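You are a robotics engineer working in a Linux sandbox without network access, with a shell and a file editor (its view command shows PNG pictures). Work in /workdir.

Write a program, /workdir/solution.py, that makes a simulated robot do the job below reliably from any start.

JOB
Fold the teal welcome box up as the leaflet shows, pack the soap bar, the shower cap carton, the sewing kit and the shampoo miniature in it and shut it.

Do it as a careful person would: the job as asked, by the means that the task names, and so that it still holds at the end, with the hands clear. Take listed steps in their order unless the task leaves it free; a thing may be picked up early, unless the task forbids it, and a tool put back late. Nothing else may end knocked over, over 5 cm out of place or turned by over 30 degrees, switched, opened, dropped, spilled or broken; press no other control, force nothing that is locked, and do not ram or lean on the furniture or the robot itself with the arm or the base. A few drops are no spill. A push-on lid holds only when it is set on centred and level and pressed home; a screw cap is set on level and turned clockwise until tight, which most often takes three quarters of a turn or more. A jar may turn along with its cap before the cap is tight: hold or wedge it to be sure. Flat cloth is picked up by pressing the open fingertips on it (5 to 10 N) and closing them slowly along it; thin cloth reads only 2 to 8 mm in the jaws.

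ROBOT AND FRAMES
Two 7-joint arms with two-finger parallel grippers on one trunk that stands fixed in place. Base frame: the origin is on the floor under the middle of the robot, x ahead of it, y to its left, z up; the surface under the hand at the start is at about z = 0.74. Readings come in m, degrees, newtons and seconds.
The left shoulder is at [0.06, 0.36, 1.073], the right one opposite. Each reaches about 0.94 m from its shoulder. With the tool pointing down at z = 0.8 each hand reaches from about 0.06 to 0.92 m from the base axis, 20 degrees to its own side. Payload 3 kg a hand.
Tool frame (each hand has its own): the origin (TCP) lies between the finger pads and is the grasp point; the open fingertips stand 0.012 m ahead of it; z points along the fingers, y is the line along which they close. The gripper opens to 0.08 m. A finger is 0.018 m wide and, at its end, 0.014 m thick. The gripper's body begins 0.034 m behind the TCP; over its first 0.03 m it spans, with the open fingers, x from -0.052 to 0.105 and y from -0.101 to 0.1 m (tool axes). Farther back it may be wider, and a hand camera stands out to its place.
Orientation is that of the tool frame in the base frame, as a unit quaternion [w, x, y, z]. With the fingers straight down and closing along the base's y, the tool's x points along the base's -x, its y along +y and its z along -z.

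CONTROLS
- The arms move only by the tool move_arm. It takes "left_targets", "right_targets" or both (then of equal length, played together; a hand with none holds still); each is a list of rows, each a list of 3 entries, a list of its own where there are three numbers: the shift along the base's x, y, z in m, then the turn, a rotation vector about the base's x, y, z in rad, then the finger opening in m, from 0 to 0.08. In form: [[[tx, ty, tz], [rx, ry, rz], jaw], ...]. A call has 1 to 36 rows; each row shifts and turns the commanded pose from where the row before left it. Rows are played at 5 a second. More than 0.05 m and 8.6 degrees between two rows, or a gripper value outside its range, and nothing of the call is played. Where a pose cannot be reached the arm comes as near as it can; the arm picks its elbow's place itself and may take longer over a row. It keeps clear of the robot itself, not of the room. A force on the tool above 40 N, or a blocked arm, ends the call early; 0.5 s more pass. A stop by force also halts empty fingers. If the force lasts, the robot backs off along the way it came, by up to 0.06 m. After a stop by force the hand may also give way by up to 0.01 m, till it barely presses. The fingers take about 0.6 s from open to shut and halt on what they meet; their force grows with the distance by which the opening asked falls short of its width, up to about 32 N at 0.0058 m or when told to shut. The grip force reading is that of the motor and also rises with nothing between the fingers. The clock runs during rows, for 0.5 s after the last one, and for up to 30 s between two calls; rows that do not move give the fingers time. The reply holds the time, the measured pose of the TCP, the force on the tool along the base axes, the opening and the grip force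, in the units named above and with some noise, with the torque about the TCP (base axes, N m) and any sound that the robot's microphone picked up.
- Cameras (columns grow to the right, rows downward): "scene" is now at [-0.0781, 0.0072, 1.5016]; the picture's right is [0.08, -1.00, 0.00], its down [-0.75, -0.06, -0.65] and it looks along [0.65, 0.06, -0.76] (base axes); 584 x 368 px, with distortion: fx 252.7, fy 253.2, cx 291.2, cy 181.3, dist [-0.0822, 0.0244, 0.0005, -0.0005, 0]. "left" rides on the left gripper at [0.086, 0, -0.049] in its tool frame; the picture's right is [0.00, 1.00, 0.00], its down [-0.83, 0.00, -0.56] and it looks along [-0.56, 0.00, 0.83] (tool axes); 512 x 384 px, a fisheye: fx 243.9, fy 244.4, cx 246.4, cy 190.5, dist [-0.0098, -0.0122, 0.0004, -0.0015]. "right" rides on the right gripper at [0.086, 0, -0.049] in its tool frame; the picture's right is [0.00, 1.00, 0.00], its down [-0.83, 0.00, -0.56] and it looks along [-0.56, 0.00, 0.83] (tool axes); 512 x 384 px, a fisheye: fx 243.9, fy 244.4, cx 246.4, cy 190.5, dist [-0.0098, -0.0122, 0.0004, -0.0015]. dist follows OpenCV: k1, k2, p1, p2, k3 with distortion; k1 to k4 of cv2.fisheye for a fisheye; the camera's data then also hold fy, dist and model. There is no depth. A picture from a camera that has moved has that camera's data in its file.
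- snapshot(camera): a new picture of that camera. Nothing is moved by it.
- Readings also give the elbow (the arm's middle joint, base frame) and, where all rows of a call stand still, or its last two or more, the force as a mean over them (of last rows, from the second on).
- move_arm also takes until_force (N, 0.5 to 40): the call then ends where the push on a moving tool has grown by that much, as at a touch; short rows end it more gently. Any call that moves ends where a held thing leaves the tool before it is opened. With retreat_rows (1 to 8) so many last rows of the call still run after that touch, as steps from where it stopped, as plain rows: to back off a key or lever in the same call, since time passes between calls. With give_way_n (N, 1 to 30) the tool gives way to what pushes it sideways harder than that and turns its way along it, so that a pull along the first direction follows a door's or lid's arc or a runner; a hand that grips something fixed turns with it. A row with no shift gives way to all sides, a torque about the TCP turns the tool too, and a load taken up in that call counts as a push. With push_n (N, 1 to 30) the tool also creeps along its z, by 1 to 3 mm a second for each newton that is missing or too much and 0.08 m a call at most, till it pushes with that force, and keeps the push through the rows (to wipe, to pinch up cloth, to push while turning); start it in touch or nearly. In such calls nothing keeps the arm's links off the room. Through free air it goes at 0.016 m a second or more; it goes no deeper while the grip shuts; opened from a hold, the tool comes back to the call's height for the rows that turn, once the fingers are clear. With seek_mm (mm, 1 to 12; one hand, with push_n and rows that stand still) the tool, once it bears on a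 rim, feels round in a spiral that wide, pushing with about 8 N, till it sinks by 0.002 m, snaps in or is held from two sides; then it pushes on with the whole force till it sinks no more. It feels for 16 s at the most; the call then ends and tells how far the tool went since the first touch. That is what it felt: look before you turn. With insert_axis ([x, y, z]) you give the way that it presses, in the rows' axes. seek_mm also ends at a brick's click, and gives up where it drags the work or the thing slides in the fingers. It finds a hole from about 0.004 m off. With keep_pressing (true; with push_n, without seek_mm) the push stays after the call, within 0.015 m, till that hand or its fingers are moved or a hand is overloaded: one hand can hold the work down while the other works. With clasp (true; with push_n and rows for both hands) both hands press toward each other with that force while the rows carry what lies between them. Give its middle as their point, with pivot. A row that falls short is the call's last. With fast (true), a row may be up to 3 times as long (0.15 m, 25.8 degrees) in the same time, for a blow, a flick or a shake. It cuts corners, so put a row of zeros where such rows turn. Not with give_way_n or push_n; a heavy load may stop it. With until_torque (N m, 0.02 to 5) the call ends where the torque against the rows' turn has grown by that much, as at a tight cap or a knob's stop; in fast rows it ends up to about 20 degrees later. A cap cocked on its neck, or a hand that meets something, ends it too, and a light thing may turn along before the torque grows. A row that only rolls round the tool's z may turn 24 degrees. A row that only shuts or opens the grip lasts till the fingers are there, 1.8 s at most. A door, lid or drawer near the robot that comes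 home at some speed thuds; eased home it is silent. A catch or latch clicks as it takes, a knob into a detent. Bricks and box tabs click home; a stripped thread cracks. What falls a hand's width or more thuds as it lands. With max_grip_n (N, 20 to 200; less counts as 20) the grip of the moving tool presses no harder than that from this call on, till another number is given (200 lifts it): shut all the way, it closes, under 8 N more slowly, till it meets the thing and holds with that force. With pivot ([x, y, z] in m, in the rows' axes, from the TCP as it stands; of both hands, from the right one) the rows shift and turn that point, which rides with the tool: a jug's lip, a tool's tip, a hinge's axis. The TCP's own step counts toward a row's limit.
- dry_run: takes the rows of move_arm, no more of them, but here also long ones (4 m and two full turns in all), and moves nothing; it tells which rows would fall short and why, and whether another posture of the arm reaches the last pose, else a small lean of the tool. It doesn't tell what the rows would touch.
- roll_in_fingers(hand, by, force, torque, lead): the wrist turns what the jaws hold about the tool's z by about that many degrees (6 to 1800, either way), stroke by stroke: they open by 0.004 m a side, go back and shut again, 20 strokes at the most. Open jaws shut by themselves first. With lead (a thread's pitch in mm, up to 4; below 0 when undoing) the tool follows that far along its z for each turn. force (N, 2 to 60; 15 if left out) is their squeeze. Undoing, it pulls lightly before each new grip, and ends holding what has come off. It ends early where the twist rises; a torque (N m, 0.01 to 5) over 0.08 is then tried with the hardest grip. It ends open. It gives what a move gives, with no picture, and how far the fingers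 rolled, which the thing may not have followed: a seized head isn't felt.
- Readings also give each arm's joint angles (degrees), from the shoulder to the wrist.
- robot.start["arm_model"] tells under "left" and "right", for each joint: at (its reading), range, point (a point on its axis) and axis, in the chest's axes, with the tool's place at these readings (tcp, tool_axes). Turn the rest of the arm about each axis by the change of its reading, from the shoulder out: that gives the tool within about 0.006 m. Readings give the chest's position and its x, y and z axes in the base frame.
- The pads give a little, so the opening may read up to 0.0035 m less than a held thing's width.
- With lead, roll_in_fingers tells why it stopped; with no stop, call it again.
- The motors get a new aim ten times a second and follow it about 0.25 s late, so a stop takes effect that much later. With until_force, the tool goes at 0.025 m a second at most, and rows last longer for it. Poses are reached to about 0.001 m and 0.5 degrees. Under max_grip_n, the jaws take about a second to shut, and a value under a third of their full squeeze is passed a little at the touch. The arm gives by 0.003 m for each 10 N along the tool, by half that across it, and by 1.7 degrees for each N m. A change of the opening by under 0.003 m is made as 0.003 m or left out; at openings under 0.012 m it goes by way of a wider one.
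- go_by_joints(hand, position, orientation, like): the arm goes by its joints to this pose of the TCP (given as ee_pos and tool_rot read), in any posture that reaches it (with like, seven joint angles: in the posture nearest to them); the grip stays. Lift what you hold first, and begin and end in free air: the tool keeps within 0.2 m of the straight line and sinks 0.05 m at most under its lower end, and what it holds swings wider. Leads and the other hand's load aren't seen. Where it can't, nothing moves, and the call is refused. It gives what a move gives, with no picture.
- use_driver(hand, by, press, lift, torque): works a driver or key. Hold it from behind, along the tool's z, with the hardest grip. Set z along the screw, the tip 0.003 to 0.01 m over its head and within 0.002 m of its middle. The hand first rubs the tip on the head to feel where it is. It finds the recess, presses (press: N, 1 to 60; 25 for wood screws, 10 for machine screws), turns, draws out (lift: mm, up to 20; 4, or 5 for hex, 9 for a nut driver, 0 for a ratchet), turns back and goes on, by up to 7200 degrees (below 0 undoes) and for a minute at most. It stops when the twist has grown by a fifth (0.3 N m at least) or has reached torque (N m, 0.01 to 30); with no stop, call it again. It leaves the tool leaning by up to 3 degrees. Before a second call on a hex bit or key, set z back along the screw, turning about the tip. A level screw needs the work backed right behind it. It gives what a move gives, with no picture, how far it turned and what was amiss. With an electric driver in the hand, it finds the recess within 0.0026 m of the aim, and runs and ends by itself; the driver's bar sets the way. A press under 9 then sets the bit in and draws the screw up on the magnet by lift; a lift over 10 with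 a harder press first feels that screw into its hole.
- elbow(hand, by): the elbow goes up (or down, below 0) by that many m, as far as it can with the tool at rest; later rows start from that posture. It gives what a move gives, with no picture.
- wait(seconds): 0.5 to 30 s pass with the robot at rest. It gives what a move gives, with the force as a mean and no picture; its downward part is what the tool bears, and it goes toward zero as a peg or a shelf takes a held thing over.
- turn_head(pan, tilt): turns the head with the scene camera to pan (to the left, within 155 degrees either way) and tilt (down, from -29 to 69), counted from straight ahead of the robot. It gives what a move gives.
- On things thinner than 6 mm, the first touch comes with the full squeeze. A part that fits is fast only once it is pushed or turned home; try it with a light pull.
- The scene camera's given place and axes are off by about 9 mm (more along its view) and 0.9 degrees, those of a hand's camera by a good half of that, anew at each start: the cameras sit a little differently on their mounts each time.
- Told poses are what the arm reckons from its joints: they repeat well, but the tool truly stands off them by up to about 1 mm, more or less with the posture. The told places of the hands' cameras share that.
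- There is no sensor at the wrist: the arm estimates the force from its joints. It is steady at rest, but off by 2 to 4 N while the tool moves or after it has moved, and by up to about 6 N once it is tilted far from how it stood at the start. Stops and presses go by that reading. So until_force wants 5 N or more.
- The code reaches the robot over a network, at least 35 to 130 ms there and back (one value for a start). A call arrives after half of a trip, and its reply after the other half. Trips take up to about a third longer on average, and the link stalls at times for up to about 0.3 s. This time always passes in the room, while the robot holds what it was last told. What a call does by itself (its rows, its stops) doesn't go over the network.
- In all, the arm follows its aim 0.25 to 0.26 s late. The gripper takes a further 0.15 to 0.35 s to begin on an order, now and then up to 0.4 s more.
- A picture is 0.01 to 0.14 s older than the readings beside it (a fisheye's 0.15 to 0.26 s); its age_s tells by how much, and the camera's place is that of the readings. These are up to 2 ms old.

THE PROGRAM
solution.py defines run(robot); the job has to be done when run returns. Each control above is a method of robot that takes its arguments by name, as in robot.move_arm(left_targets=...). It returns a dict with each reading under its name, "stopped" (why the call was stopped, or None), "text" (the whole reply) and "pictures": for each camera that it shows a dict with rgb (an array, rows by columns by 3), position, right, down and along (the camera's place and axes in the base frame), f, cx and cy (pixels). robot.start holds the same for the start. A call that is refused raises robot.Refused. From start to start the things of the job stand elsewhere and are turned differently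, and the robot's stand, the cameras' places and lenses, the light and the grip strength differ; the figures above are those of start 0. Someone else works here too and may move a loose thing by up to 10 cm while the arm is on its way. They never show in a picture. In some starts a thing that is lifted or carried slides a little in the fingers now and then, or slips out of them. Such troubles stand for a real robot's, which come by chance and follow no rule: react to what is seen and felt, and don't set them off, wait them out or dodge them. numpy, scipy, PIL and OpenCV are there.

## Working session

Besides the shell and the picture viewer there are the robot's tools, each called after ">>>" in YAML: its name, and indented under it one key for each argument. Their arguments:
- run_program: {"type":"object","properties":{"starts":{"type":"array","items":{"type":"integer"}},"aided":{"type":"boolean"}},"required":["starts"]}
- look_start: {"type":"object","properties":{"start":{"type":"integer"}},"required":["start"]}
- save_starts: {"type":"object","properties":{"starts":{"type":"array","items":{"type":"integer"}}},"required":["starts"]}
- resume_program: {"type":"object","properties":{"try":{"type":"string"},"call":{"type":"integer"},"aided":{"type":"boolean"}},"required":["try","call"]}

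Start 0 reads:
time_s: 0.0
left_ee_pos: [0.5203, 0.3365, 1.0074]
left_tool_rot: [-0.001, 0.0, 1.0, 0.0]
left_ft_force: [0.0, 0.0, 0.1]
left_ft_torque: [0.0, 0.01, 0.0]
left_grip_width: 0.08
left_grasp_force: 0.1
left_joint angles: [1.5, -10.0, 1.5, 140.1, 0.3, 50.0, 2.7]
left_elbow: [0.086, 0.357, 1.399]
right_ee_pos: [0.5004, -0.1467, 1.0779]
right_tool_rot: [0.0, 0.0, 1.0, 0.0]
right_ft_force: [-0.1, 0.0, -0.1]
right_ft_torque: [0.0, 0.0, 0.0]
right_grip_width: 0.08
right_grasp_force: 0.1
right_joint angles: [20.2, -10.2, 5.4, 129.1, 1.1, 61.0, 24.9]
right_elbow: [0.081, -0.344, 1.3988]
chest position: [-0.0, 0.0002, 1.0729]
chest axes: [[1.0, 0.0, 0.0], [0.0, 1.0, 0.0], [0.0, 0.0, 1.0]]
head pan, tilt: [4.8, 49.1]
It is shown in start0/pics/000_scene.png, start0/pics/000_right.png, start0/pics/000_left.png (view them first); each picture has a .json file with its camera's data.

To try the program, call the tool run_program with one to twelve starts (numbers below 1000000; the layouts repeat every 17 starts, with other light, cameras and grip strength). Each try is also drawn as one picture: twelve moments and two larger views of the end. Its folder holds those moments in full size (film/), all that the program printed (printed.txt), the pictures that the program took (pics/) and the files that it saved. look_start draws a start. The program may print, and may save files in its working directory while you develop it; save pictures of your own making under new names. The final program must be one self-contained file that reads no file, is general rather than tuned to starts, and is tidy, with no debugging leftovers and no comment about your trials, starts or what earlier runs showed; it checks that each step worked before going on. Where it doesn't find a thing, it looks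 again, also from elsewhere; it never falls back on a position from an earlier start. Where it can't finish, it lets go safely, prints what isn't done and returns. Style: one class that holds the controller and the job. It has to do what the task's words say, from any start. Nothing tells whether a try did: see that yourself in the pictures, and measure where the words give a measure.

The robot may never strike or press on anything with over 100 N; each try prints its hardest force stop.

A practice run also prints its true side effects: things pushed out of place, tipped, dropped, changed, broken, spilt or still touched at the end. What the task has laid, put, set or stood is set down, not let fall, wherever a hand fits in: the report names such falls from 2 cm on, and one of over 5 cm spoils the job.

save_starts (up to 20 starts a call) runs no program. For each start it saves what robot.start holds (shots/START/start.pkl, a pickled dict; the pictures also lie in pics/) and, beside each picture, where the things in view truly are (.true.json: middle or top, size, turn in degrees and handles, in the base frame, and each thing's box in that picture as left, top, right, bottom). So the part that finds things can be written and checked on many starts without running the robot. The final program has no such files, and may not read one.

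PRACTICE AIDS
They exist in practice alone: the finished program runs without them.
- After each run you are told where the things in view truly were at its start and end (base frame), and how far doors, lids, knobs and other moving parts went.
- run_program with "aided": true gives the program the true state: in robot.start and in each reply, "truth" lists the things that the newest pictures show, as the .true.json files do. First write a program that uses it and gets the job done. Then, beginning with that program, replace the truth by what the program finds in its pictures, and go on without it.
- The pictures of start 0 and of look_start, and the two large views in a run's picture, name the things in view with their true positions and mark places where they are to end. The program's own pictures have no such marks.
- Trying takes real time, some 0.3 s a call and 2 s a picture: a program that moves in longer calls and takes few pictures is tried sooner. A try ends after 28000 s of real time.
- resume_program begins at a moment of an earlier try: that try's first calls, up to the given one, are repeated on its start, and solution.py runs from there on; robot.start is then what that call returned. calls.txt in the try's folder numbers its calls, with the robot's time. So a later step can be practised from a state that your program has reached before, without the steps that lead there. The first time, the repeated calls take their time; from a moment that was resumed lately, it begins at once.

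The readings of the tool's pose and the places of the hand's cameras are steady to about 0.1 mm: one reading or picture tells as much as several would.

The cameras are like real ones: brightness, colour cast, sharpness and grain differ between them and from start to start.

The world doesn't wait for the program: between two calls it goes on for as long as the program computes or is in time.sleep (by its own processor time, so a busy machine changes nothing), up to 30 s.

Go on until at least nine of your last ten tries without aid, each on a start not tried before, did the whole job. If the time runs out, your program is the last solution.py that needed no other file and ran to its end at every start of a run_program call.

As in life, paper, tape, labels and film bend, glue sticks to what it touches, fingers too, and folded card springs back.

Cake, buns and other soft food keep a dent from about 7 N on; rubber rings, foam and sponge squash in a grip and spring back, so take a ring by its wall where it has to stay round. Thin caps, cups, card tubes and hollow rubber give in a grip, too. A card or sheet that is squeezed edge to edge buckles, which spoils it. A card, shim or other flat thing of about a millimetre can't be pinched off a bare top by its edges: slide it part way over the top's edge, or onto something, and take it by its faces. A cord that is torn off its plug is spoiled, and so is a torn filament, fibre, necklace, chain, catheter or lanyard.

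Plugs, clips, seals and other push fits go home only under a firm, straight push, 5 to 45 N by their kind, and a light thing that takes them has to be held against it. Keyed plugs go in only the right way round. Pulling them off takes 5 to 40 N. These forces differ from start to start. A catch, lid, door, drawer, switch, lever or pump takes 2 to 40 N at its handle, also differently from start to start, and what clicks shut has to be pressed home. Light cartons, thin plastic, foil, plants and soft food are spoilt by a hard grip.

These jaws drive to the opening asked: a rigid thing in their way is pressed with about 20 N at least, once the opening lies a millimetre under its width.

```bash
cd /workdir; ls -laR . | head -50; cat start0/pics/*.json; nproc; free -g; python3 -V
```

```text
.:
total 16
drwxr-xr-x  4 agent agent 4096 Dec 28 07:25 .
drwxr-xr-x 22 root  root  4096 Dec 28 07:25 ..
drwxr-xr-x  2 agent agent 4096 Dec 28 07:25 pics
drwxr-xr-x  3 agent agent 4096 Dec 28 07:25 start0

./pics:
total 8
drwxr-xr-x 2 agent agent 4096 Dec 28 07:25 .
drwxr-xr-x 4 agent agent 4096 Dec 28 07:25 ..

./start0:
total 12
drwxr-xr-x 3 agent agent 4096 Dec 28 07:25 .
drwxr-xr-x 4 agent agent 4096 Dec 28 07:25 ..
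drwxr-xr-x 2 agent agent 4096 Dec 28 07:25 pics

./start0/pics:
total 960
drwxr-xr-x 2 agent agent   4096 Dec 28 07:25 .
drwxr-xr-x 3 agent agent   4096 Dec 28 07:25 ..
-rw-r--r-- 1 agent agent    273 Jan  1  1970 000_left.json
-rw-r--r-- 1 agent agent 328129 Jan  1  1970 000_left.png
-rw-r--r-- 1 agent agent    273 Jan  1  1970 000_right.json
-rw-r--r-- 1 agent agent 302706 Jan  1  1970 000_right.png
-rw-r--r-- 1 agent agent    276 Jan  1  1970 000_scene.json
-rw-r--r-- 1 agent agent 326867 Jan  1  1970 000_scene.png
{"position": [0.4344, 0.337, 1.0572], "right": [-0.0006, 1.0, 0.0016], "down": [0.8274, -0.0004, 0.5617], "along": [0.5617, 0.0016, -0.8274], "f": 243.9, "cx": 246.4, "cy": 190.5, "fy": 244.4, "dist": [-0.0098, -0.0122, 0.0004, -0.0015], "model": "fisheye", "age_s": 0.209}{"position": [0.4145, -0.1468, 1.126], "right": [-0.0012, 1.0, 0.002], "down": [0.8262, -0.0001, 0.5633], "along": [0.5633, 0.0024, -0.8262], "f": 243.9, "cx": 246.4, "cy": 190.5, "fy": 244.4, "dist": [-0.0098, -0.0122, 0.0004, -0.0015], "model": "fisheye", "age_s": 0.184}{"position": [-0.0781, 0.0072, 1.5016], "right": [0.084, -0.9965, 0.0], "down": [-0.7537, -0.0636, -0.6541], "along": [0.6518, 0.055, -0.7564], "f": 252.7, "cx": 291.2, "cy": 181.3, "fy": 253.2, "dist": [-0.0822, 0.0244, 0.0005, -0.0005, 0], "model": "radial", "age_s": 0.039}2
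               total        used        free      shared  buff/cache   available
Mem:               3           0           3           0           0           3
Swap:              0           0           0
Python 3.13.15
```

View /workdir/start0/pics/000_scene.png

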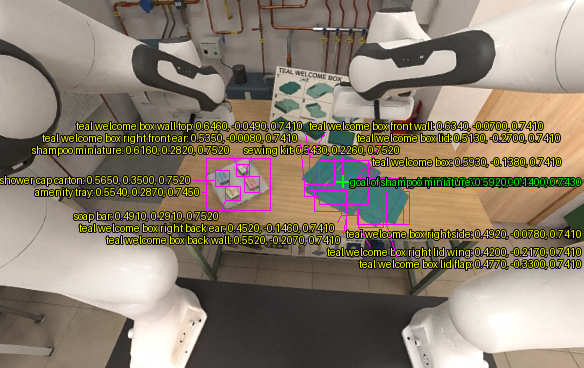

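View /workdir/start0/pics/000_right.png

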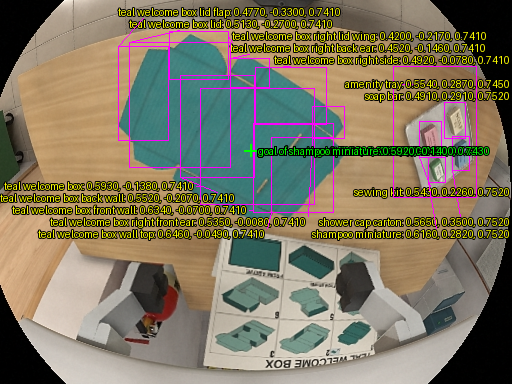

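View /workdir/start0/pics/000_left.png

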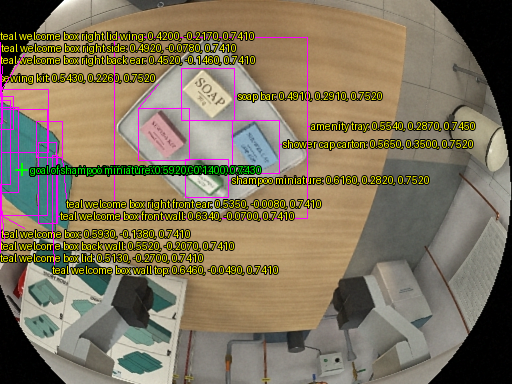

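>>> save_starts:
  starts: [0,1,2,3,4,5,6,7,8,9,10,11,12,13,14,15,16]

```text
shots/0: start.pkl, pics/000_scene.true.json, pics/000_right.true.json, pics/000_left.true.json
shots/1: start.pkl, pics/000_scene.true.json, pics/000_right.true.json, pics/000_left.true.json
shots/2: start.pkl, pics/000_scene.true.json, pics/000_right.true.json, pics/000_left.true.json
shots/3: start.pkl, pics/000_scene.true.json, pics/000_right.true.json, pics/000_left.true.json
shots/4: start.pkl, pics/000_scene.true.json, pics/000_right.true.json, pics/000_left.true.json
shots/5: start.pkl, pics/000_scene.true.json, pics/000_right.true.json, pics/000_left.true.json
shots/6: start.pkl, pics/000_scene.true.json, pics/000_right.true.json, pics/000_left.true.json
shots/7: start.pkl, pics/000_scene.true.json, pics/000_right.true.json, pics/000_left.true.json
shots/8: start.pkl, pics/000_scene.true.json, pics/000_right.true.json, pics/000_left.true.json
shots/9: start.pkl, pics/000_scene.true.json, pics/000_right.true.json, pics/000_left.true.json
shots/10: start.pkl, pics/000_scene.true.json, pics/000_right.true.json, pics/000_left.true.json
shots/11: start.pkl, pics/000_scene.true.json, pics/000_right.true.json, pics/000_left.true.json
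shots/12: start.pkl, pics/000_scene.true.json, pics/000_right.true.json, pics/000_left.true.json
shots/13: start.pkl, pics/000_scene.true.json, pics/000_right.true.json, pics/000_left.true.json
shots/14: start.pkl, pics/000_scene.true.json, pics/000_right.true.json, pics/000_left.true.json
shots/15: start.pkl, pics/000_scene.true.json, pics/000_right.true.json, pics/000_left.true.json
shots/16: start.pkl, pics/000_scene.true.json, pics/000_right.true.json, pics/000_left.true.json
```

```bash
cd /workdir; ls -R shots/0; for c in scene right left; do cat shots/0/pics/000_$c.true.json; echo; done; python3 -c "
import pickle
d=pickle.load(open('shots/0/start.pkl','rb'))
for k,v in d.items():
    if k!='pictures': print(k, ':', v)
for k,v in d['pictures'].items():
    print(k, {a:(b if a!='rgb' else b.shape) for a,b in v.items()})
"; pip list 2>/dev/null
```

```text
shots/0:
pics
start.pkl

shots/0/pics:
000_left.json
000_left.png
000_left.true.json
000_right.json
000_right.png
000_right.true.json
000_scene.json
000_scene.png
000_scene.true.json
{"time_s": 0.0, "things": [{"name": "teal welcome box", "centre": [0.593, -0.138, 0.741], "size": [0.193, 0.118, 0.003], "yaw": 149.0, "tilt": 0, "foot_top_z": [0.74, 0.743], "box": [319, 160, 368, 204]}, {"name": "soap bar", "centre": [0.491, 0.291, 0.752], "size": [0.054, 0.037, 0.017], "yaw": 42.0, "tilt": 0, "foot_top_z": [0.744, 0.761], "box": [225, 186, 240, 200]}, {"name": "teal welcome box inside", "top": [0.592, -0.14, 0.743], "size": [0.166, 0.081], "yaw": 149.0}, {"name": "shower cap carton", "centre": [0.565, 0.35, 0.752], "size": [0.06, 0.036, 0.017], "yaw": 33.0, "tilt": 0, "foot_top_z": [0.744, 0.761], "box": [215, 170, 229, 186]}, {"name": "sewing kit", "centre": [0.543, 0.226, 0.752], "size": [0.056, 0.036, 0.016],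 "yaw": 35.0, "tilt": 0, "foot_top_z": [0.744, 0.76], "box": [244, 176, 259, 192]}, {"name": "shampoo miniature", "centre": [0.616, 0.282, 0.752], "size": [0.064, 0.032, 0.017], "yaw": 44.0, "tilt": 0, "foot_top_z": [0.744, 0.761], "box": [236, 164, 249, 176]}, {"name": "amenity tray", "centre": [0.554, 0.287, 0.745], "size": [0.21, 0.19, 0.01], "yaw": 38.0, "tilt": 0, "foot_top_z": [0.74, 0.75], "box": [206, 158, 270, 210]}, {"name": "teal welcome box right back ear", "centre": [0.452, -0.146, 0.741], "handles": [[0.447, -0.162, 0.741]], "moves": "turns", "axis": [-0.86, 0.52, 0.0], "pivot": [0.463, -0.125, 0.741], "now": 0.0, "shut_open": [90.0, 0.0], "box": [341, 204, 357, 215]}, {"name": "teal welcome box right side", "centre": [0.492, -0.078, 0.741], "moves": "turns", "axis": [0.52, 0.86, 0.0], "pivot": [0.51, -0.088, 0.741], "now": 0.0, "shut_open": [90.0, 0.0], "box": [314, 190, 346, 211]}, {"name": "teal welcome box back wall", "centre": [0.552, -0.207, 0.741], "moves": "turns", "axis": [-0.86, 0.52, 0.0], "pivot": [0.562, -0.189, 0.741], "now": -0.0, "shut_open": [90.0, 0.0], "box": [347, 173, 377, 209]}, {"name": "teal welcome box right lid wing", "centre": [0.42, -0.217, 0.741], "handles": [[0.407, -0.22, 0.741]], "moves": "turns", "axis": [0.52, 0.86, 0.0], "pivot": [0.434, -0.223, 0.741], "now": 0.0, "shut_open": [90.0, 0.0], "box": [358, 209, 383, 227]}, {"name": "teal welcome box lid", "centre": [0.513, -0.27, 0.741], "moves": "turns", "axis": [-0.86, 0.52, 0.0], "pivot": [0.541, -0.224, 0.741], "now": -0.0, "shut_open": [90.0, 0.0], "box": [357, 178, 403, 224]}, {"name": "teal welcome box right front ear", "centre": [0.535, -0.008, 0.741], "handles": [[0.548, 0.006, 0.741]], "moves": "turns", "axis": [0.86, -0.52, 0.0], "pivot": [0.521, -0.03, 0.741], "now":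 -0.0, "shut_open": [90.0, 0.0], "box": [304, 184, 319, 196]}, {"name": "teal welcome box front wall", "centre": [0.634, -0.07, 0.741], "moves": "turns", "axis": [0.86, -0.52, 0.0], "pivot": [0.623, -0.088, 0.741], "now": -0.0, "shut_open": [90.0, 0.0], "box": [309, 157, 342, 190]}, {"name": "teal welcome box wall top", "centre": [0.646, -0.049, 0.741], "moves": "turns", "axis": [0.86, -0.52, 0.0], "pivot": [0.645, -0.053, 0.741], "now": 0.0, "shut_open": [90.0, 0.0], "box": [309, 157, 334, 184]}, {"name": "teal welcome box lid flap", "centre": [0.477, -0.33, 0.741], "handles": [[0.473, -0.338, 0.741]], "moves": "turns", "axis": [-0.86, 0.52, 0.0], "pivot": [0.485, -0.317, 0.741], "now": -0.0, "shut_open": [90.0, 0.0], "box": [386, 191, 409, 224]}]}
{"time_s": 0.0, "things": [{"name": "teal welcome box", "centre": [0.593, -0.138, 0.741], "size": [0.193, 0.118, 0.003], "yaw": 149.0, "tilt": 0, "foot_top_z": [0.74, 0.743], "box": [200, 88, 314, 204]}, {"name": "soap bar", "centre": [0.491, 0.291, 0.752], "size": [0.054, 0.037, 0.017], "yaw": 42.0, "tilt": 0, "foot_top_z": [0.744, 0.761], "box": [444, 102, 465, 138]}, {"name": "teal welcome box inside", "top": [0.592, -0.14, 0.743], "size": [0.166, 0.081], "yaw": 149.0}, {"name": "shower cap carton", "centre": [0.565, 0.35, 0.752], "size": [0.06, 0.036, 0.017], "yaw": 33.0, "tilt": 0, "foot_top_z": [0.744, 0.761], "box": [452, 136, 469, 170]}, {"name": "sewing kit", "centre": [0.543, 0.226, 0.752], "size": [0.056, 0.036, 0.016], "yaw": 35.0, "tilt": 0, "foot_top_z": [0.744, 0.76], "box": [419, 121, 441, 157]}, {"name": "shampoo miniature", "centre": [0.616, 0.282, 0.752], "size": [0.064, 0.032, 0.017], "yaw": 44.0, "tilt": 0, "foot_top_z": [0.744, 0.761], "box": [428, 157, 445, 182]}, {"name": "amenity tray", "centre": [0.554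, 0.287, 0.745], "size": [0.21, 0.19, 0.01], "yaw": 38.0, "tilt": 0, "foot_top_z": [0.74, 0.75], "box": [393, 66, 476, 197]}, {"name": "teal welcome box right back ear", "centre": [0.452, -0.146, 0.741], "handles": [[0.447, -0.162, 0.741]], "moves": "turns", "axis": [-0.86, 0.52, 0.0], "pivot": [0.463, -0.125, 0.741], "now": 0.0, "shut_open": [90.0, 0.0], "box": [230, 58, 269, 87]}, {"name": "teal welcome box right side", "centre": [0.492, -0.078, 0.741], "moves": "turns", "axis": [0.52, 0.86, 0.0], "pivot": [0.51, -0.088, 0.741], "now": 0.0, "shut_open": [90.0, 0.0], "box": [255, 67, 326, 124]}, {"name": "teal welcome box back wall", "centre": [0.552, -0.207, 0.741], "moves": "turns", "axis": [-0.86, 0.52, 0.0], "pivot": [0.562, -0.189, 0.741], "now": -0.0, "shut_open": [90.0, 0.0], "box": [180, 75, 254, 177]}, {"name": "teal welcome box right lid wing", "centre": [0.42, -0.217, 0.741], "handles": [[0.407, -0.22, 0.741]], "moves": "turns", "axis": [0.52, 0.86, 0.0], "pivot": [0.434, -0.223, 0.741], "now": 0.0, "shut_open": [90.0, 0.0], "box": [169, 31, 228, 79]}, {"name": "teal welcome box lid", "centre": [0.513, -0.27, 0.741], "moves": "turns", "axis": [-0.86, 0.52, 0.0], "pivot": [0.541, -0.224, 0.741], "now": -0.0, "shut_open": [90.0, 0.0], "box": [129, 42, 230, 167]}, {"name": "teal welcome box right front ear", "centre": [0.535, -0.008, 0.741], "handles": [[0.548, 0.006, 0.741]], "moves": "turns", "axis": [0.86, -0.52, 0.0], "pivot": [0.521, -0.03, 0.741], "now": -0.0, "shut_open": [90.0, 0.0], "box": [312, 106, 344, 138]}, {"name": "teal welcome box front wall", "centre": [0.634, -0.07, 0.741], "moves": "turns", "axis": [0.86, -0.52, 0.0], "pivot": [0.623, -0.088, 0.741], "now": -0.0, "shut_open": [90.0, 0.0], "box": [253, 123, 333, 212]}, {"name": "teal welcome box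 wall top", "centre": [0.646, -0.049, 0.741], "moves": "turns", "axis": [0.86, -0.52, 0.0], "pivot": [0.645, -0.053, 0.741], "now": 0.0, "shut_open": [90.0, 0.0], "box": [271, 137, 333, 212]}, {"name": "teal welcome box lid flap", "centre": [0.477, -0.33, 0.741], "handles": [[0.473, -0.338, 0.741]], "moves": "turns", "axis": [-0.86, 0.52, 0.0], "pivot": [0.485, -0.317, 0.741], "now": -0.0, "shut_open": [90.0, 0.0], "box": [118, 46, 168, 140]}]}
{"time_s": 0.0, "things": [{"name": "teal welcome box", "centre": [0.593, -0.138, 0.741], "size": [0.193, 0.118, 0.003], "yaw": 149.0, "tilt": 0, "foot_top_z": [0.74, 0.743], "box": [1, 109, 47, 215]}, {"name": "soap bar", "centre": [0.491, 0.291, 0.752], "size": [0.054, 0.037, 0.017], "yaw": 42.0, "tilt": 0, "foot_top_z": [0.744, 0.761], "box": [181, 68, 234, 120]}, {"name": "teal welcome box inside", "top": [0.592, -0.14, 0.743], "size": [0.166, 0.081], "yaw": 149.0}, {"name": "shower cap carton", "centre": [0.565, 0.35, 0.752], "size": [0.06, 0.036, 0.017], "yaw": 33.0, "tilt": 0, "foot_top_z": [0.744, 0.761], "box": [232, 120, 279, 173]}, {"name": "sewing kit", "centre": [0.543, 0.226, 0.752], "size": [0.056, 0.036, 0.016], "yaw": 35.0, "tilt": 0, "foot_top_z": [0.744, 0.76], "box": [138, 108, 189, 160]}, {"name": "shampoo miniature", "centre": [0.616, 0.282, 0.752], "size": [0.064, 0.032, 0.017], "yaw": 44.0, "tilt": 0, "foot_top_z": [0.744, 0.761], "box": [185, 159, 228, 197]}, {"name": "amenity tray", "centre": [0.554, 0.287, 0.745], "size": [0.21, 0.19, 0.01], "yaw": 38.0, "tilt": 0, "foot_top_z": [0.74, 0.75], "box": [114, 37, 307, 218]}, {"name": "teal welcome box right back ear", "centre": [0.452, -0.146, 0.741], "handles": [[0.447, -0.162, 0.741]], "moves": "turns", "axis": [-0.86, 0.52, 0.0], "pivot": [0.463, -0.125,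 0.741], "now": 0.0, "shut_open": [90.0, 0.0], "box": [-8, 96, 13, 129]}, {"name": "teal welcome box right side", "centre": [0.492, -0.078, 0.741], "moves": "turns", "axis": [0.52, 0.86, 0.0], "pivot": [0.51, -0.088, 0.741], "now": 0.0, "shut_open": [90.0, 0.0], "box": [1, 89, 48, 152]}, {"name": "teal welcome box back wall", "centre": [0.552, -0.207, 0.741], "moves": "turns", "axis": [-0.86, 0.52, 0.0], "pivot": [0.562, -0.189, 0.741], "now": -0.0, "shut_open": [90.0, 0.0], "box": [-10, 107, 18, 192]}, {"name": "teal welcome box right lid wing", "centre": [0.42, -0.217, 0.741], "handles": [[0.407, -0.22, 0.741]], "moves": "turns", "axis": [0.52, 0.86, 0.0], "pivot": [0.434, -0.223, 0.741], "now": 0.0, "shut_open": [90.0, 0.0], "box": [-14, 93, 2, 123]}, {"name": "teal welcome box lid", "centre": [0.513, -0.27, 0.741], "moves": "turns", "axis": [-0.86, 0.52, 0.0], "pivot": [0.541, -0.224, 0.741], "now": -0.0, "shut_open": [90.0, 0.0], "box": [-20, 100, 10, 184]}, {"name": "teal welcome box right front ear", "centre": [0.535, -0.008, 0.741], "handles": [[0.548, 0.006, 0.741]], "moves": "turns", "axis": [0.86, -0.52, 0.0], "pivot": [0.521, -0.03, 0.741], "now": -0.0, "shut_open": [90.0, 0.0], "box": [36, 121, 62, 157]}, {"name": "teal welcome box front wall", "centre": [0.634, -0.07, 0.741], "moves": "turns", "axis": [0.86, -0.52, 0.0], "pivot": [0.623, -0.088, 0.741], "now": -0.0, "shut_open": [90.0, 0.0], "box": [38, 142, 56, 223]}, {"name": "teal welcome box wall top", "centre": [0.646, -0.049, 0.741], "moves": "turns", "axis": [0.86, -0.52, 0.0], "pivot": [0.645, -0.053, 0.741], "now": 0.0, "shut_open": [90.0, 0.0], "box": [52, 155, 57, 223]}, {"name": "teal welcome box lid flap", "centre": [0.477, -0.33, 0.741], "handles": [[0.473, -0.338, 0.741]], "moves": "turns", "axis":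 [-0.86, 0.52, 0.0], "pivot": [0.485, -0.317, 0.741], "now": -0.0, "shut_open": [90.0, 0.0]}]}
stopped : None
text : time_s: 0.0
left_ee_pos: [0.5203, 0.3365, 1.0074]
left_tool_rot: [-0.001, 0.0, 1.0, 0.0]
left_ft_force: [0.0, 0.0, 0.1]
left_ft_torque: [0.0, 0.01, 0.0]
left_grip_width: 0.08
left_grasp_force: 0.1
left_joint angles: [1.5, -10.0, 1.5, 140.1, 0.3, 50.0, 2.7]
left_elbow: [0.086, 0.357, 1.399]
right_ee_pos: [0.5004, -0.1467, 1.0779]
right_tool_rot: [0.0, 0.0, 1.0, 0.0]
right_ft_force: [-0.1, 0.0, -0.1]
right_ft_torque: [0.0, 0.0, 0.0]
right_grip_width: 0.08
right_grasp_force: 0.1
right_joint angles: [20.2, -10.2, 5.4, 129.1, 1.1, 61.0, 24.9]
right_elbow: [0.081, -0.344, 1.3988]
chest position: [-0.0, 0.0002, 1.0729]
chest axes: [[1.0, 0.0, 0.0], [0.0, 1.0, 0.0], [0.0, 0.0, 1.0]]
head pan, tilt: [4.8, 49.1]
time_s : 0.0
left_ee_pos : [0.5203, 0.3365, 1.0074]
left_tool_rot : [-0.001, 0.0, 1.0, 0.0]
left_ft_force : [0.0, 0.0, 0.1]
left_ft_torque : [0.0, 0.01, 0.0]
left_grip_width : 0.08
left_grasp_force : 0.1
left_joint angles : [1.5, -10.0, 1.5, 140.1, 0.3, 50.0, 2.7]
left_elbow : [0.086, 0.357, 1.399]
right_ee_pos : [0.5004, -0.1467, 1.0779]
right_tool_rot : [0.0, 0.0, 1.0, 0.0]
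right_ft_force : [-0.1, 0.0, -0.1]
right_ft_torque : [0.0, 0.0, 0.0]
right_grip_width : 0.08
right_grasp_force : 0.1
right_joint angles : [20.2, -10.2, 5.4, 129.1, 1.1, 61.0, 24.9]
right_elbow : [0.081, -0.344, 1.3988]
chest position : [-0.0, 0.0002, 1.0729]
chest axes : [[1.0, 0.0, 0.0], [0.0, 1.0, 0.0], [0.0, 0.0, 1.0]]
head pan, tilt : [4.8, 49.1]
arm_model : {'left': {'at': [1.45, -10.0, 1.46, 140.08, 0.35, 50.01, 2.66], 'range': [[-164.0, 164.0], [-99.0, 99.0], [-164.0, 164.0], [6.0, 174.0], [-164.0, 164.0], [-33.0, 179.0], [-209.0, 119.0]], 'point': [[0.06, 0.36, 0.0], [0.06, 0.36, 0.0], [0.0051, 0.3614, 0.3112], [0.0863, 0.3572, 0.3255], [0.4328, 0.3406, 0.1414], [0.4328, 0.3406, 0.1414], [0.5206, 0.3365, 0.0343]], 'axis': [[0.0, 0.0, -1.0], [0.0253, 0.9997, 0.0], [0.1736, -0.0044, -0.9848], [0.0503, 0.9987, 0.0044], [-0.7644, 0.0357, 0.6438], [0.0465, 0.9989, -0.0002], [0.0015, 0.0001, 1.0]], 'slides': [False, False, False, False, False, False, False], 'tcp': [0.5204, 0.3365, -0.0657], 'tool_axes': [[-1.0, 0.0001, 0.0015], [0.0001, 1.0, -0.0001], [-0.0015, -0.0001, -1.0]]}, 'right': {'at': [20.23, -10.21, 5.37, 129.13, 1.1, 61.01, 24.93], 'range': [[-164.0, 164.0], [-99.0, 99.0], [-164.0, 164.0], [6.0, 174.0], [-164.0, 164.0], [-33.0, 179.0], [-209.0, 119.0]], 'point': [[0.06, -0.36, 0.0], [0.06, -0.36, 0.0], [0.0074, -0.3794, 0.311], [0.0806, -0.3442, 0.3256], [0.4207, -0.184, 0.2118], [0.4207, -0.184, 0.2118], [0.5005, -0.1468, 0.1048]], 'axis': [[0.0, 0.0, 1.0], [-0.3457, 0.9383, 0.0], [-0.1664, -0.0613, 0.9842], [-0.4306, 0.9024, -0.0166], [0.7931, 0.3695, -0.4842], [-0.4222, 0.9065, 0.0003], [0.0003, 0.0004, -1.0]], 'slides': [False, False, False, False, False, False, False], 'tcp': [0.5005, -0.1467, 0.0048], 'tool_axes': [[-1.0, -0.0008, -0.0003], [-0.0008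, 1.0, 0.0004], [0.0003, 0.0004, -1.0]]}}
scene {'position': array([-0.0781,  0.0072,  1.5016]), 'right': array([ 0.084 , -0.9965,  0.    ]), 'down': array([-0.7537, -0.0636, -0.6541]), 'along': array([ 0.6518,  0.055 , -0.7564]), 'f': 252.7, 'cx': 291.2, 'cy': 181.3, 'fy': 253.2, 'dist': array([-0.0822,  0.0244,  0.0005, -0.0005,  0.    ]), 'model': 'radial', 'age_s': 0.039, 'rgb': (368, 584, 3)}
right {'position': array([ 0.4145, -0.1468,  1.126 ]), 'right': array([-0.0012,  1.    ,  0.002 ]), 'down': array([ 8.262e-01, -1.000e-04,  5.633e-01]), 'along': array([ 0.5633,  0.0024, -0.8262]), 'f': 243.9, 'cx': 246.4, 'cy': 190.5, 'fy': 244.4, 'dist': array([-0.0098, -0.0122,  0.0004, -0.0015]), 'model': 'fisheye', 'age_s': 0.184, 'rgb': (384, 512, 3)}
left {'position': array([0.4344, 0.337 , 1.0572]), 'right': array([-6.0e-04,  1.0e+00,  1.6e-03]), 'down': array([ 8.274e-01, -4.000e-04,  5.617e-01]), 'along': array([ 0.5617,  0.0016, -0.8274]), 'f': 243.9, 'cx': 246.4, 'cy': 190.5, 'fy': 244.4, 'dist': array([-0.0098, -0.0122,  0.0004, -0.0015]), 'model': 'fisheye', 'age_s': 0.209, 'rgb': (384, 512, 3)}
```

```bash
cd /workdir; cat > mk.py <<'E'
import pickle, numpy as np, cv2, json
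rows=[]
for cam in ['scene','right']:
    ims=[]
    for s in range(17):
        d=pickle.load(open(f'shots/{s}/start.pkl','rb'))
        im=d['pictures'][cam]['rgb'][:,:,::-1].copy()
        cv2.putText(im,str(s),(5,25),0,0.8,(0,0,255),2)
        ims.append(im)
    ims.append(ims[0]*0)
    for k in range(2):
        sub=ims[9*k:9*k+9]
        cv2.imwrite(f'/tmp/m_{cam}{k}.png',np.vstack([np.hstack(sub[3*i:3*i+3]) for i in range(3)]))
for s in range(17):
    T={}
    for c in ['scene','right','left']:
        for t in json.load(open(f'shots/{s}/pics/000_{c}.true.json'))['things']: T[t['name']]=t
    print(s, [ (n,t.get('centre',t.get('top')),t.get('size'),t.get('yaw')) for n,t in T.items() if 'size' in t])
    print('    ',[n.replace('teal welcome box ','') for n,t in T.items() if 'size' not in t])
E
python3 mk.py
```

```text
0 [('teal welcome box', [0.593, -0.138, 0.741], [0.193, 0.118, 0.003], 149.0), ('soap bar', [0.491, 0.291, 0.752], [0.054, 0.037, 0.017], 42.0), ('teal welcome box inside', [0.592, -0.14, 0.743], [0.166, 0.081], 149.0), ('shower cap carton', [0.565, 0.35, 0.752], [0.06, 0.036, 0.017], 33.0), ('sewing kit', [0.543, 0.226, 0.752], [0.056, 0.036, 0.016], 35.0), ('shampoo miniature', [0.616, 0.282, 0.752], [0.064, 0.032, 0.017], 44.0), ('amenity tray', [0.554, 0.287, 0.745], [0.21, 0.19, 0.01], 38.0)]
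     ['right back ear', 'right side', 'back wall', 'right lid wing', 'lid', 'right front ear', 'front wall', 'wall top', 'lid flap']
1 [('teal welcome box', [0.646, -0.239, 0.741], [0.193, 0.118, 0.003], 21.0), ('soap bar', [0.66, 0.212, 0.752], [0.054, 0.037, 0.017], 107.0), ('teal welcome box inside', [0.646, -0.238, 0.743], [0.166, 0.081], 21.0), ('shower cap carton', [0.639, 0.303, 0.752], [0.06, 0.036, 0.017], 98.0), ('sewing kit', [0.742, 0.231, 0.752], [0.056, 0.036, 0.016], 100.0), ('shampoo miniature', [0.722, 0.321, 0.752], [0.064, 0.032, 0.017], 109.0)]
     ['back wall', 'lid', 'left back ear', 'right back ear', 'left lid wing', 'right lid wing', 'lid flap', 'left side', 'right side', 'front wall']
2 [('teal welcome box', [0.547, -0.031, 0.741], [0.193, 0.118, 0.003], -132.0), ('soap bar', [0.717, 0.282, 0.752], [0.054, 0.037, 0.017], -128.0), ('teal welcome box inside', [0.548, -0.032, 0.743], [0.166, 0.081], -132.0), ('shower cap carton', [0.654, 0.212, 0.752], [0.06, 0.036, 0.017], -137.0), ('sewing kit', [0.654, 0.338, 0.752], [0.056, 0.036, 0.016], -135.0), ('shampoo miniature', [0.592, 0.27, 0.752], [0.064, 0.032, 0.017], -126.0), ('amenity tray', [0.654, 0.276, 0.745], [0.21, 0.19, 0.01], -132.0)]
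     ['right front ear', 'right side', 'wall top', 'front wall', 'inner wall', 'right back ear', 'back wall', 'left front ear', 'left side']
3 [('teal welcome box', [0.417, -0.181, 0.741], [0.193, 0.118, 0.003], 89.0), ('soap bar', [0.442, 0.247, 0.752], [0.054, 0.037, 0.017], 32.0), ('teal welcome box inside', [0.416, -0.181, 0.743], [0.166, 0.081], 89.0), ('shower cap carton', [0.525, 0.292, 0.752], [0.06, 0.036, 0.017], 23.0), ('sewing kit', [0.483, 0.173, 0.752], [0.056, 0.036, 0.016], 25.0), ('shampoo miniature', [0.564, 0.217, 0.752], [0.064, 0.032, 0.017], 34.0), ('amenity tray', [0.504, 0.232, 0.745], [0.21, 0.19, 0.01], 28.0), ('box leaflet', [0.847, -0.099, 0.873], [0.42, 0.193, 0.265], -100.0)]
     ['inner wall', 'wall top', 'front wall', 'left front ear', 'right front ear', 'left side', 'right side', 'back wall']
4 [('teal welcome box', [0.496, -0.241, 0.741], [0.193, 0.118, 0.003], -175.0), ('soap bar', [0.632, 0.102, 0.752], [0.054, 0.037, 0.017], 163.0), ('teal welcome box inside', [0.496, -0.242, 0.743], [0.166, 0.081], -175.0), ('shower cap carton', [0.544, 0.136, 0.752], [0.06, 0.036, 0.017], 154.0), ('sewing kit', [0.662, 0.181, 0.752], [0.056, 0.036, 0.016], 156.0), ('shampoo miniature', [0.576, 0.214, 0.752], [0.064, 0.032, 0.017], 165.0), ('box leaflet', [0.91, -0.265, 0.873], [0.42, 0.193, 0.265], -88.0), ('amenity tray', [0.604, 0.158, 0.745], [0.21, 0.19, 0.01], 159.0)]
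     ['left side', 'left back ear', 'left front ear', 'left lid wing', 'back wall', 'front wall', 'wall top', 'lid']
5 [('teal welcome box', [0.605, -0.351, 0.741], [0.193, 0.118, 0.003], -9.0), ('soap bar', [0.594, 0.169, 0.752], [0.054, 0.037, 0.017], -49.0), ('teal welcome box inside', [0.605, -0.35, 0.743], [0.166, 0.081], -9.0), ('shower cap carton', [0.651, 0.094, 0.752], [0.06, 0.036, 0.017], -58.0), ('sewing kit', [0.527, 0.118, 0.752], [0.056, 0.036, 0.016], -56.0), ('shampoo miniature', [0.582, 0.044, 0.752], [0.064, 0.032, 0.017], -47.0), ('amenity tray', [0.589, 0.106, 0.745], [0.21, 0.19, 0.01], -53.0)]
     ['left back ear', 'left side', 'left lid wing', 'left front ear', 'back wall', 'lid', 'front wall', 'wall top', 'inner wall']
6 [('teal welcome box', [0.572, -0.337, 0.741], [0.193, 0.118, 0.003], -147.0), ('soap bar', [0.609, 0.032, 0.752], [0.054, 0.037, 0.017], -156.0), ('teal welcome box inside', [0.573, -0.338, 0.743], [0.166, 0.081], -147.0), ('shower cap carton', [0.521, -0.001, 0.752], [0.06, 0.036, 0.017], -165.0), ('sewing kit', [0.58, 0.111, 0.752], [0.056, 0.036, 0.016], -163.0), ('shampoo miniature', [0.493, 0.08, 0.752], [0.064, 0.032, 0.017], -154.0)]
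     ['right back ear', 'right side', 'back wall', 'right lid wing', 'right front ear', 'lid', 'front wall', 'wall top', 'inner wall', 'lid flap']
7 [('teal welcome box', [0.565, -0.285, 0.741], [0.193, 0.118, 0.003], -159.0), ('soap bar', [0.578, 0.156, 0.752], [0.054, 0.037, 0.017], -54.0), ('teal welcome box inside', [0.565, -0.287, 0.743], [0.166, 0.081], -159.0), ('shower cap carton', [0.628, 0.076, 0.752], [0.06, 0.036, 0.017], -63.0), ('sewing kit', [0.507, 0.111, 0.752], [0.056, 0.036, 0.016], -61.0), ('shampoo miniature', [0.555, 0.032, 0.752], [0.064, 0.032, 0.017], -52.0), ('amenity tray', [0.566, 0.094, 0.745], [0.21, 0.19, 0.01], -58.0)]
     ['front wall', 'wall top', 'right side', 'right front ear', 'inner wall', 'back wall', 'right back ear', 'left side', 'left front ear']
8 [('teal welcome box', [0.625, -0.157, 0.741], [0.193, 0.118, 0.003], 165.0), ('soap bar', [0.695, 0.19, 0.752], [0.054, 0.037, 0.017], -141.0), ('teal welcome box inside', [0.624, -0.159, 0.743], [0.166, 0.081], 165.0), ('shower cap carton', [0.618, 0.135, 0.752], [0.06, 0.036, 0.017], -150.0), ('sewing kit', [0.646, 0.258, 0.752], [0.056, 0.036, 0.016], -148.0), ('shampoo miniature', [0.57, 0.206, 0.752], [0.064, 0.032, 0.017], -139.0)]
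     ['back wall', 'lid', 'right back ear', 'left back ear', 'right lid wing', 'right side', 'left lid wing', 'left side', 'lid flap', 'front wall']
9 [('teal welcome box', [0.556, -0.142, 0.741], [0.193, 0.118, 0.003], -161.0), ('soap bar', [0.689, 0.364, 0.752], [0.054, 0.037, 0.017], -16.0), ('teal welcome box inside', [0.556, -0.143, 0.743], [0.166, 0.081], -161.0), ('shower cap carton', [0.778, 0.333, 0.752], [0.06, 0.036, 0.017], -25.0), ('sewing kit', [0.662, 0.285, 0.752], [0.056, 0.036, 0.016], -23.0), ('shampoo miniature', [0.748, 0.254, 0.752], [0.064, 0.032, 0.017], -14.0)]
     ['back wall', 'left side', 'front wall', 'left back ear', 'lid', 'right side', 'right back ear', 'wall top', 'left lid wing', 'left front ear']
10 [('teal welcome box', [0.627, -0.144, 0.741], [0.193, 0.118, 0.003], -86.0), ('soap bar', [0.773, 0.148, 0.752], [0.054, 0.037, 0.017], -116.0), ('teal welcome box inside', [0.628, -0.144, 0.743], [0.166, 0.081], -86.0), ('shower cap carton', [0.727, 0.066, 0.752], [0.06, 0.036, 0.017], -125.0), ('sewing kit', [0.7, 0.189, 0.752], [0.056, 0.036, 0.016], -123.0), ('shampoo miniature', [0.654, 0.109, 0.752], [0.064, 0.032, 0.017], -114.0)]
     ['right side', 'right back ear', 'right front ear', 'back wall', 'front wall', 'wall top', 'right lid wing', 'inner wall', 'lid', 'left side']
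11 [('teal welcome box', [0.532, -0.109, 0.741], [0.193, 0.118, 0.003], -110.0), ('soap bar', [0.65, 0.173, 0.752], [0.054, 0.037, 0.017], -166.0), ('teal welcome box inside', [0.534, -0.11, 0.743], [0.166, 0.081], -110.0), ('shower cap carton', [0.557, 0.155, 0.752], [0.06, 0.036, 0.017], -175.0), ('sewing kit', [0.634, 0.255, 0.752], [0.056, 0.036, 0.016], -173.0), ('shampoo miniature', [0.543, 0.239, 0.752], [0.064, 0.032, 0.017], -164.0)]
     ['back wall', 'front wall', 'left side', 'wall top', 'right side', 'left back ear', 'right back ear', 'lid', 'inner wall', 'left front ear']
12 [('teal welcome box', [0.598, -0.271, 0.742], [0.193, 0.118, 0.003], -42.0), ('soap bar', [0.651, 0.206, 0.752], [0.054, 0.037, 0.017], -94.0), ('teal welcome box inside', [0.599, -0.27, 0.743], [0.166, 0.081], -42.0), ('shower cap carton', [0.639, 0.112, 0.752], [0.06, 0.036, 0.017], -103.0), ('sewing kit', [0.568, 0.216, 0.752], [0.056, 0.036, 0.016], -101.0), ('shampoo miniature', [0.555, 0.125, 0.752], [0.064, 0.032, 0.017], -92.0), ('amenity tray', [0.603, 0.165, 0.745], [0.21, 0.19, 0.01], -98.0)]
     ['left front ear', 'front wall', 'wall top', 'left side', 'inner wall', 'left back ear', 'back wall', 'right front ear', 'right side']
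13 [('teal welcome box', [0.553, -0.326, 0.741], [0.193, 0.118, 0.003], -31.0), ('soap bar', [0.668, 0.08, 0.752], [0.054, 0.037, 0.017], -127.0), ('teal welcome box inside', [0.553, -0.325, 0.743], [0.166, 0.081], -31.0), ('shower cap carton', [0.608, 0.008, 0.752], [0.06, 0.036, 0.017], -136.0), ('sewing kit', [0.604, 0.134, 0.752], [0.056, 0.036, 0.016], -134.0), ('shampoo miniature', [0.544, 0.064, 0.752], [0.064, 0.032, 0.017], -125.0)]
     ['back wall', 'left side', 'left back ear', 'front wall', 'wall top', 'lid', 'left front ear', 'right side', 'inner wall', 'left lid wing']
14 [('teal welcome box', [0.523, -0.306, 0.741], [0.193, 0.118, 0.003], -146.0), ('soap bar', [0.597, 0.156, 0.752], [0.054, 0.037, 0.017], -26.0), ('teal welcome box inside', [0.524, -0.307, 0.743], [0.166, 0.081], -146.0), ('shower cap carton', [0.678, 0.109, 0.752], [0.06, 0.036, 0.017], -35.0), ('sewing kit', [0.555, 0.082, 0.752], [0.056, 0.036, 0.016], -33.0), ('shampoo miniature', [0.635, 0.036, 0.752], [0.064, 0.032, 0.017], -24.0), ('amenity tray', [0.616, 0.096, 0.745], [0.21, 0.19, 0.01], -30.0)]
     ['front wall', 'wall top', 'right front ear', 'inner wall', 'right side', 'back wall', 'right back ear', 'left front ear', 'left side']
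15 [('teal welcome box', [0.485, -0.092, 0.741], [0.193, 0.118, 0.003], -88.0), ('soap bar', [0.447, 0.3, 0.752], [0.054, 0.037, 0.017], -28.0), ('teal welcome box inside', [0.486, -0.091, 0.743], [0.166, 0.081], -88.0), ('shower cap carton', [0.528, 0.252, 0.752], [0.06, 0.036, 0.017], -37.0), ('sewing kit', [0.404, 0.228, 0.752], [0.056, 0.036, 0.016], -35.0), ('shampoo miniature', [0.482, 0.18, 0.752], [0.064, 0.032, 0.017], -26.0), ('amenity tray', [0.465, 0.24, 0.745], [0.21, 0.19, 0.01], -32.0)]
     ['front wall', 'wall top', 'inner wall', 'left front ear', 'left side', 'right front ear', 'back wall', 'right side', 'left back ear']
16 [('teal welcome box', [0.417, -0.292, 0.741], [0.193, 0.118, 0.003], -151.0), ('soap bar', [0.509, 0.055, 0.752], [0.054, 0.037, 0.017], 101.0), ('teal welcome box inside', [0.418, -0.293, 0.743], [0.166, 0.081], -151.0), ('shower cap carton', [0.496, 0.148, 0.752], [0.06, 0.036, 0.017], 92.0), ('sewing kit', [0.592, 0.066, 0.752], [0.056, 0.036, 0.016], 94.0), ('shampoo miniature', [0.581, 0.157, 0.752], [0.064, 0.032, 0.017], 103.0), ('amenity tray', [0.545, 0.107, 0.745], [0.21, 0.19, 0.01], 97.0), ('box leaflet', [0.842, -0.21, 0.873], [0.42, 0.193, 0.265], -101.0)]
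     ['left side', 'left back ear', 'left front ear', 'left lid wing', 'back wall', 'front wall', 'wall top', 'lid']
```

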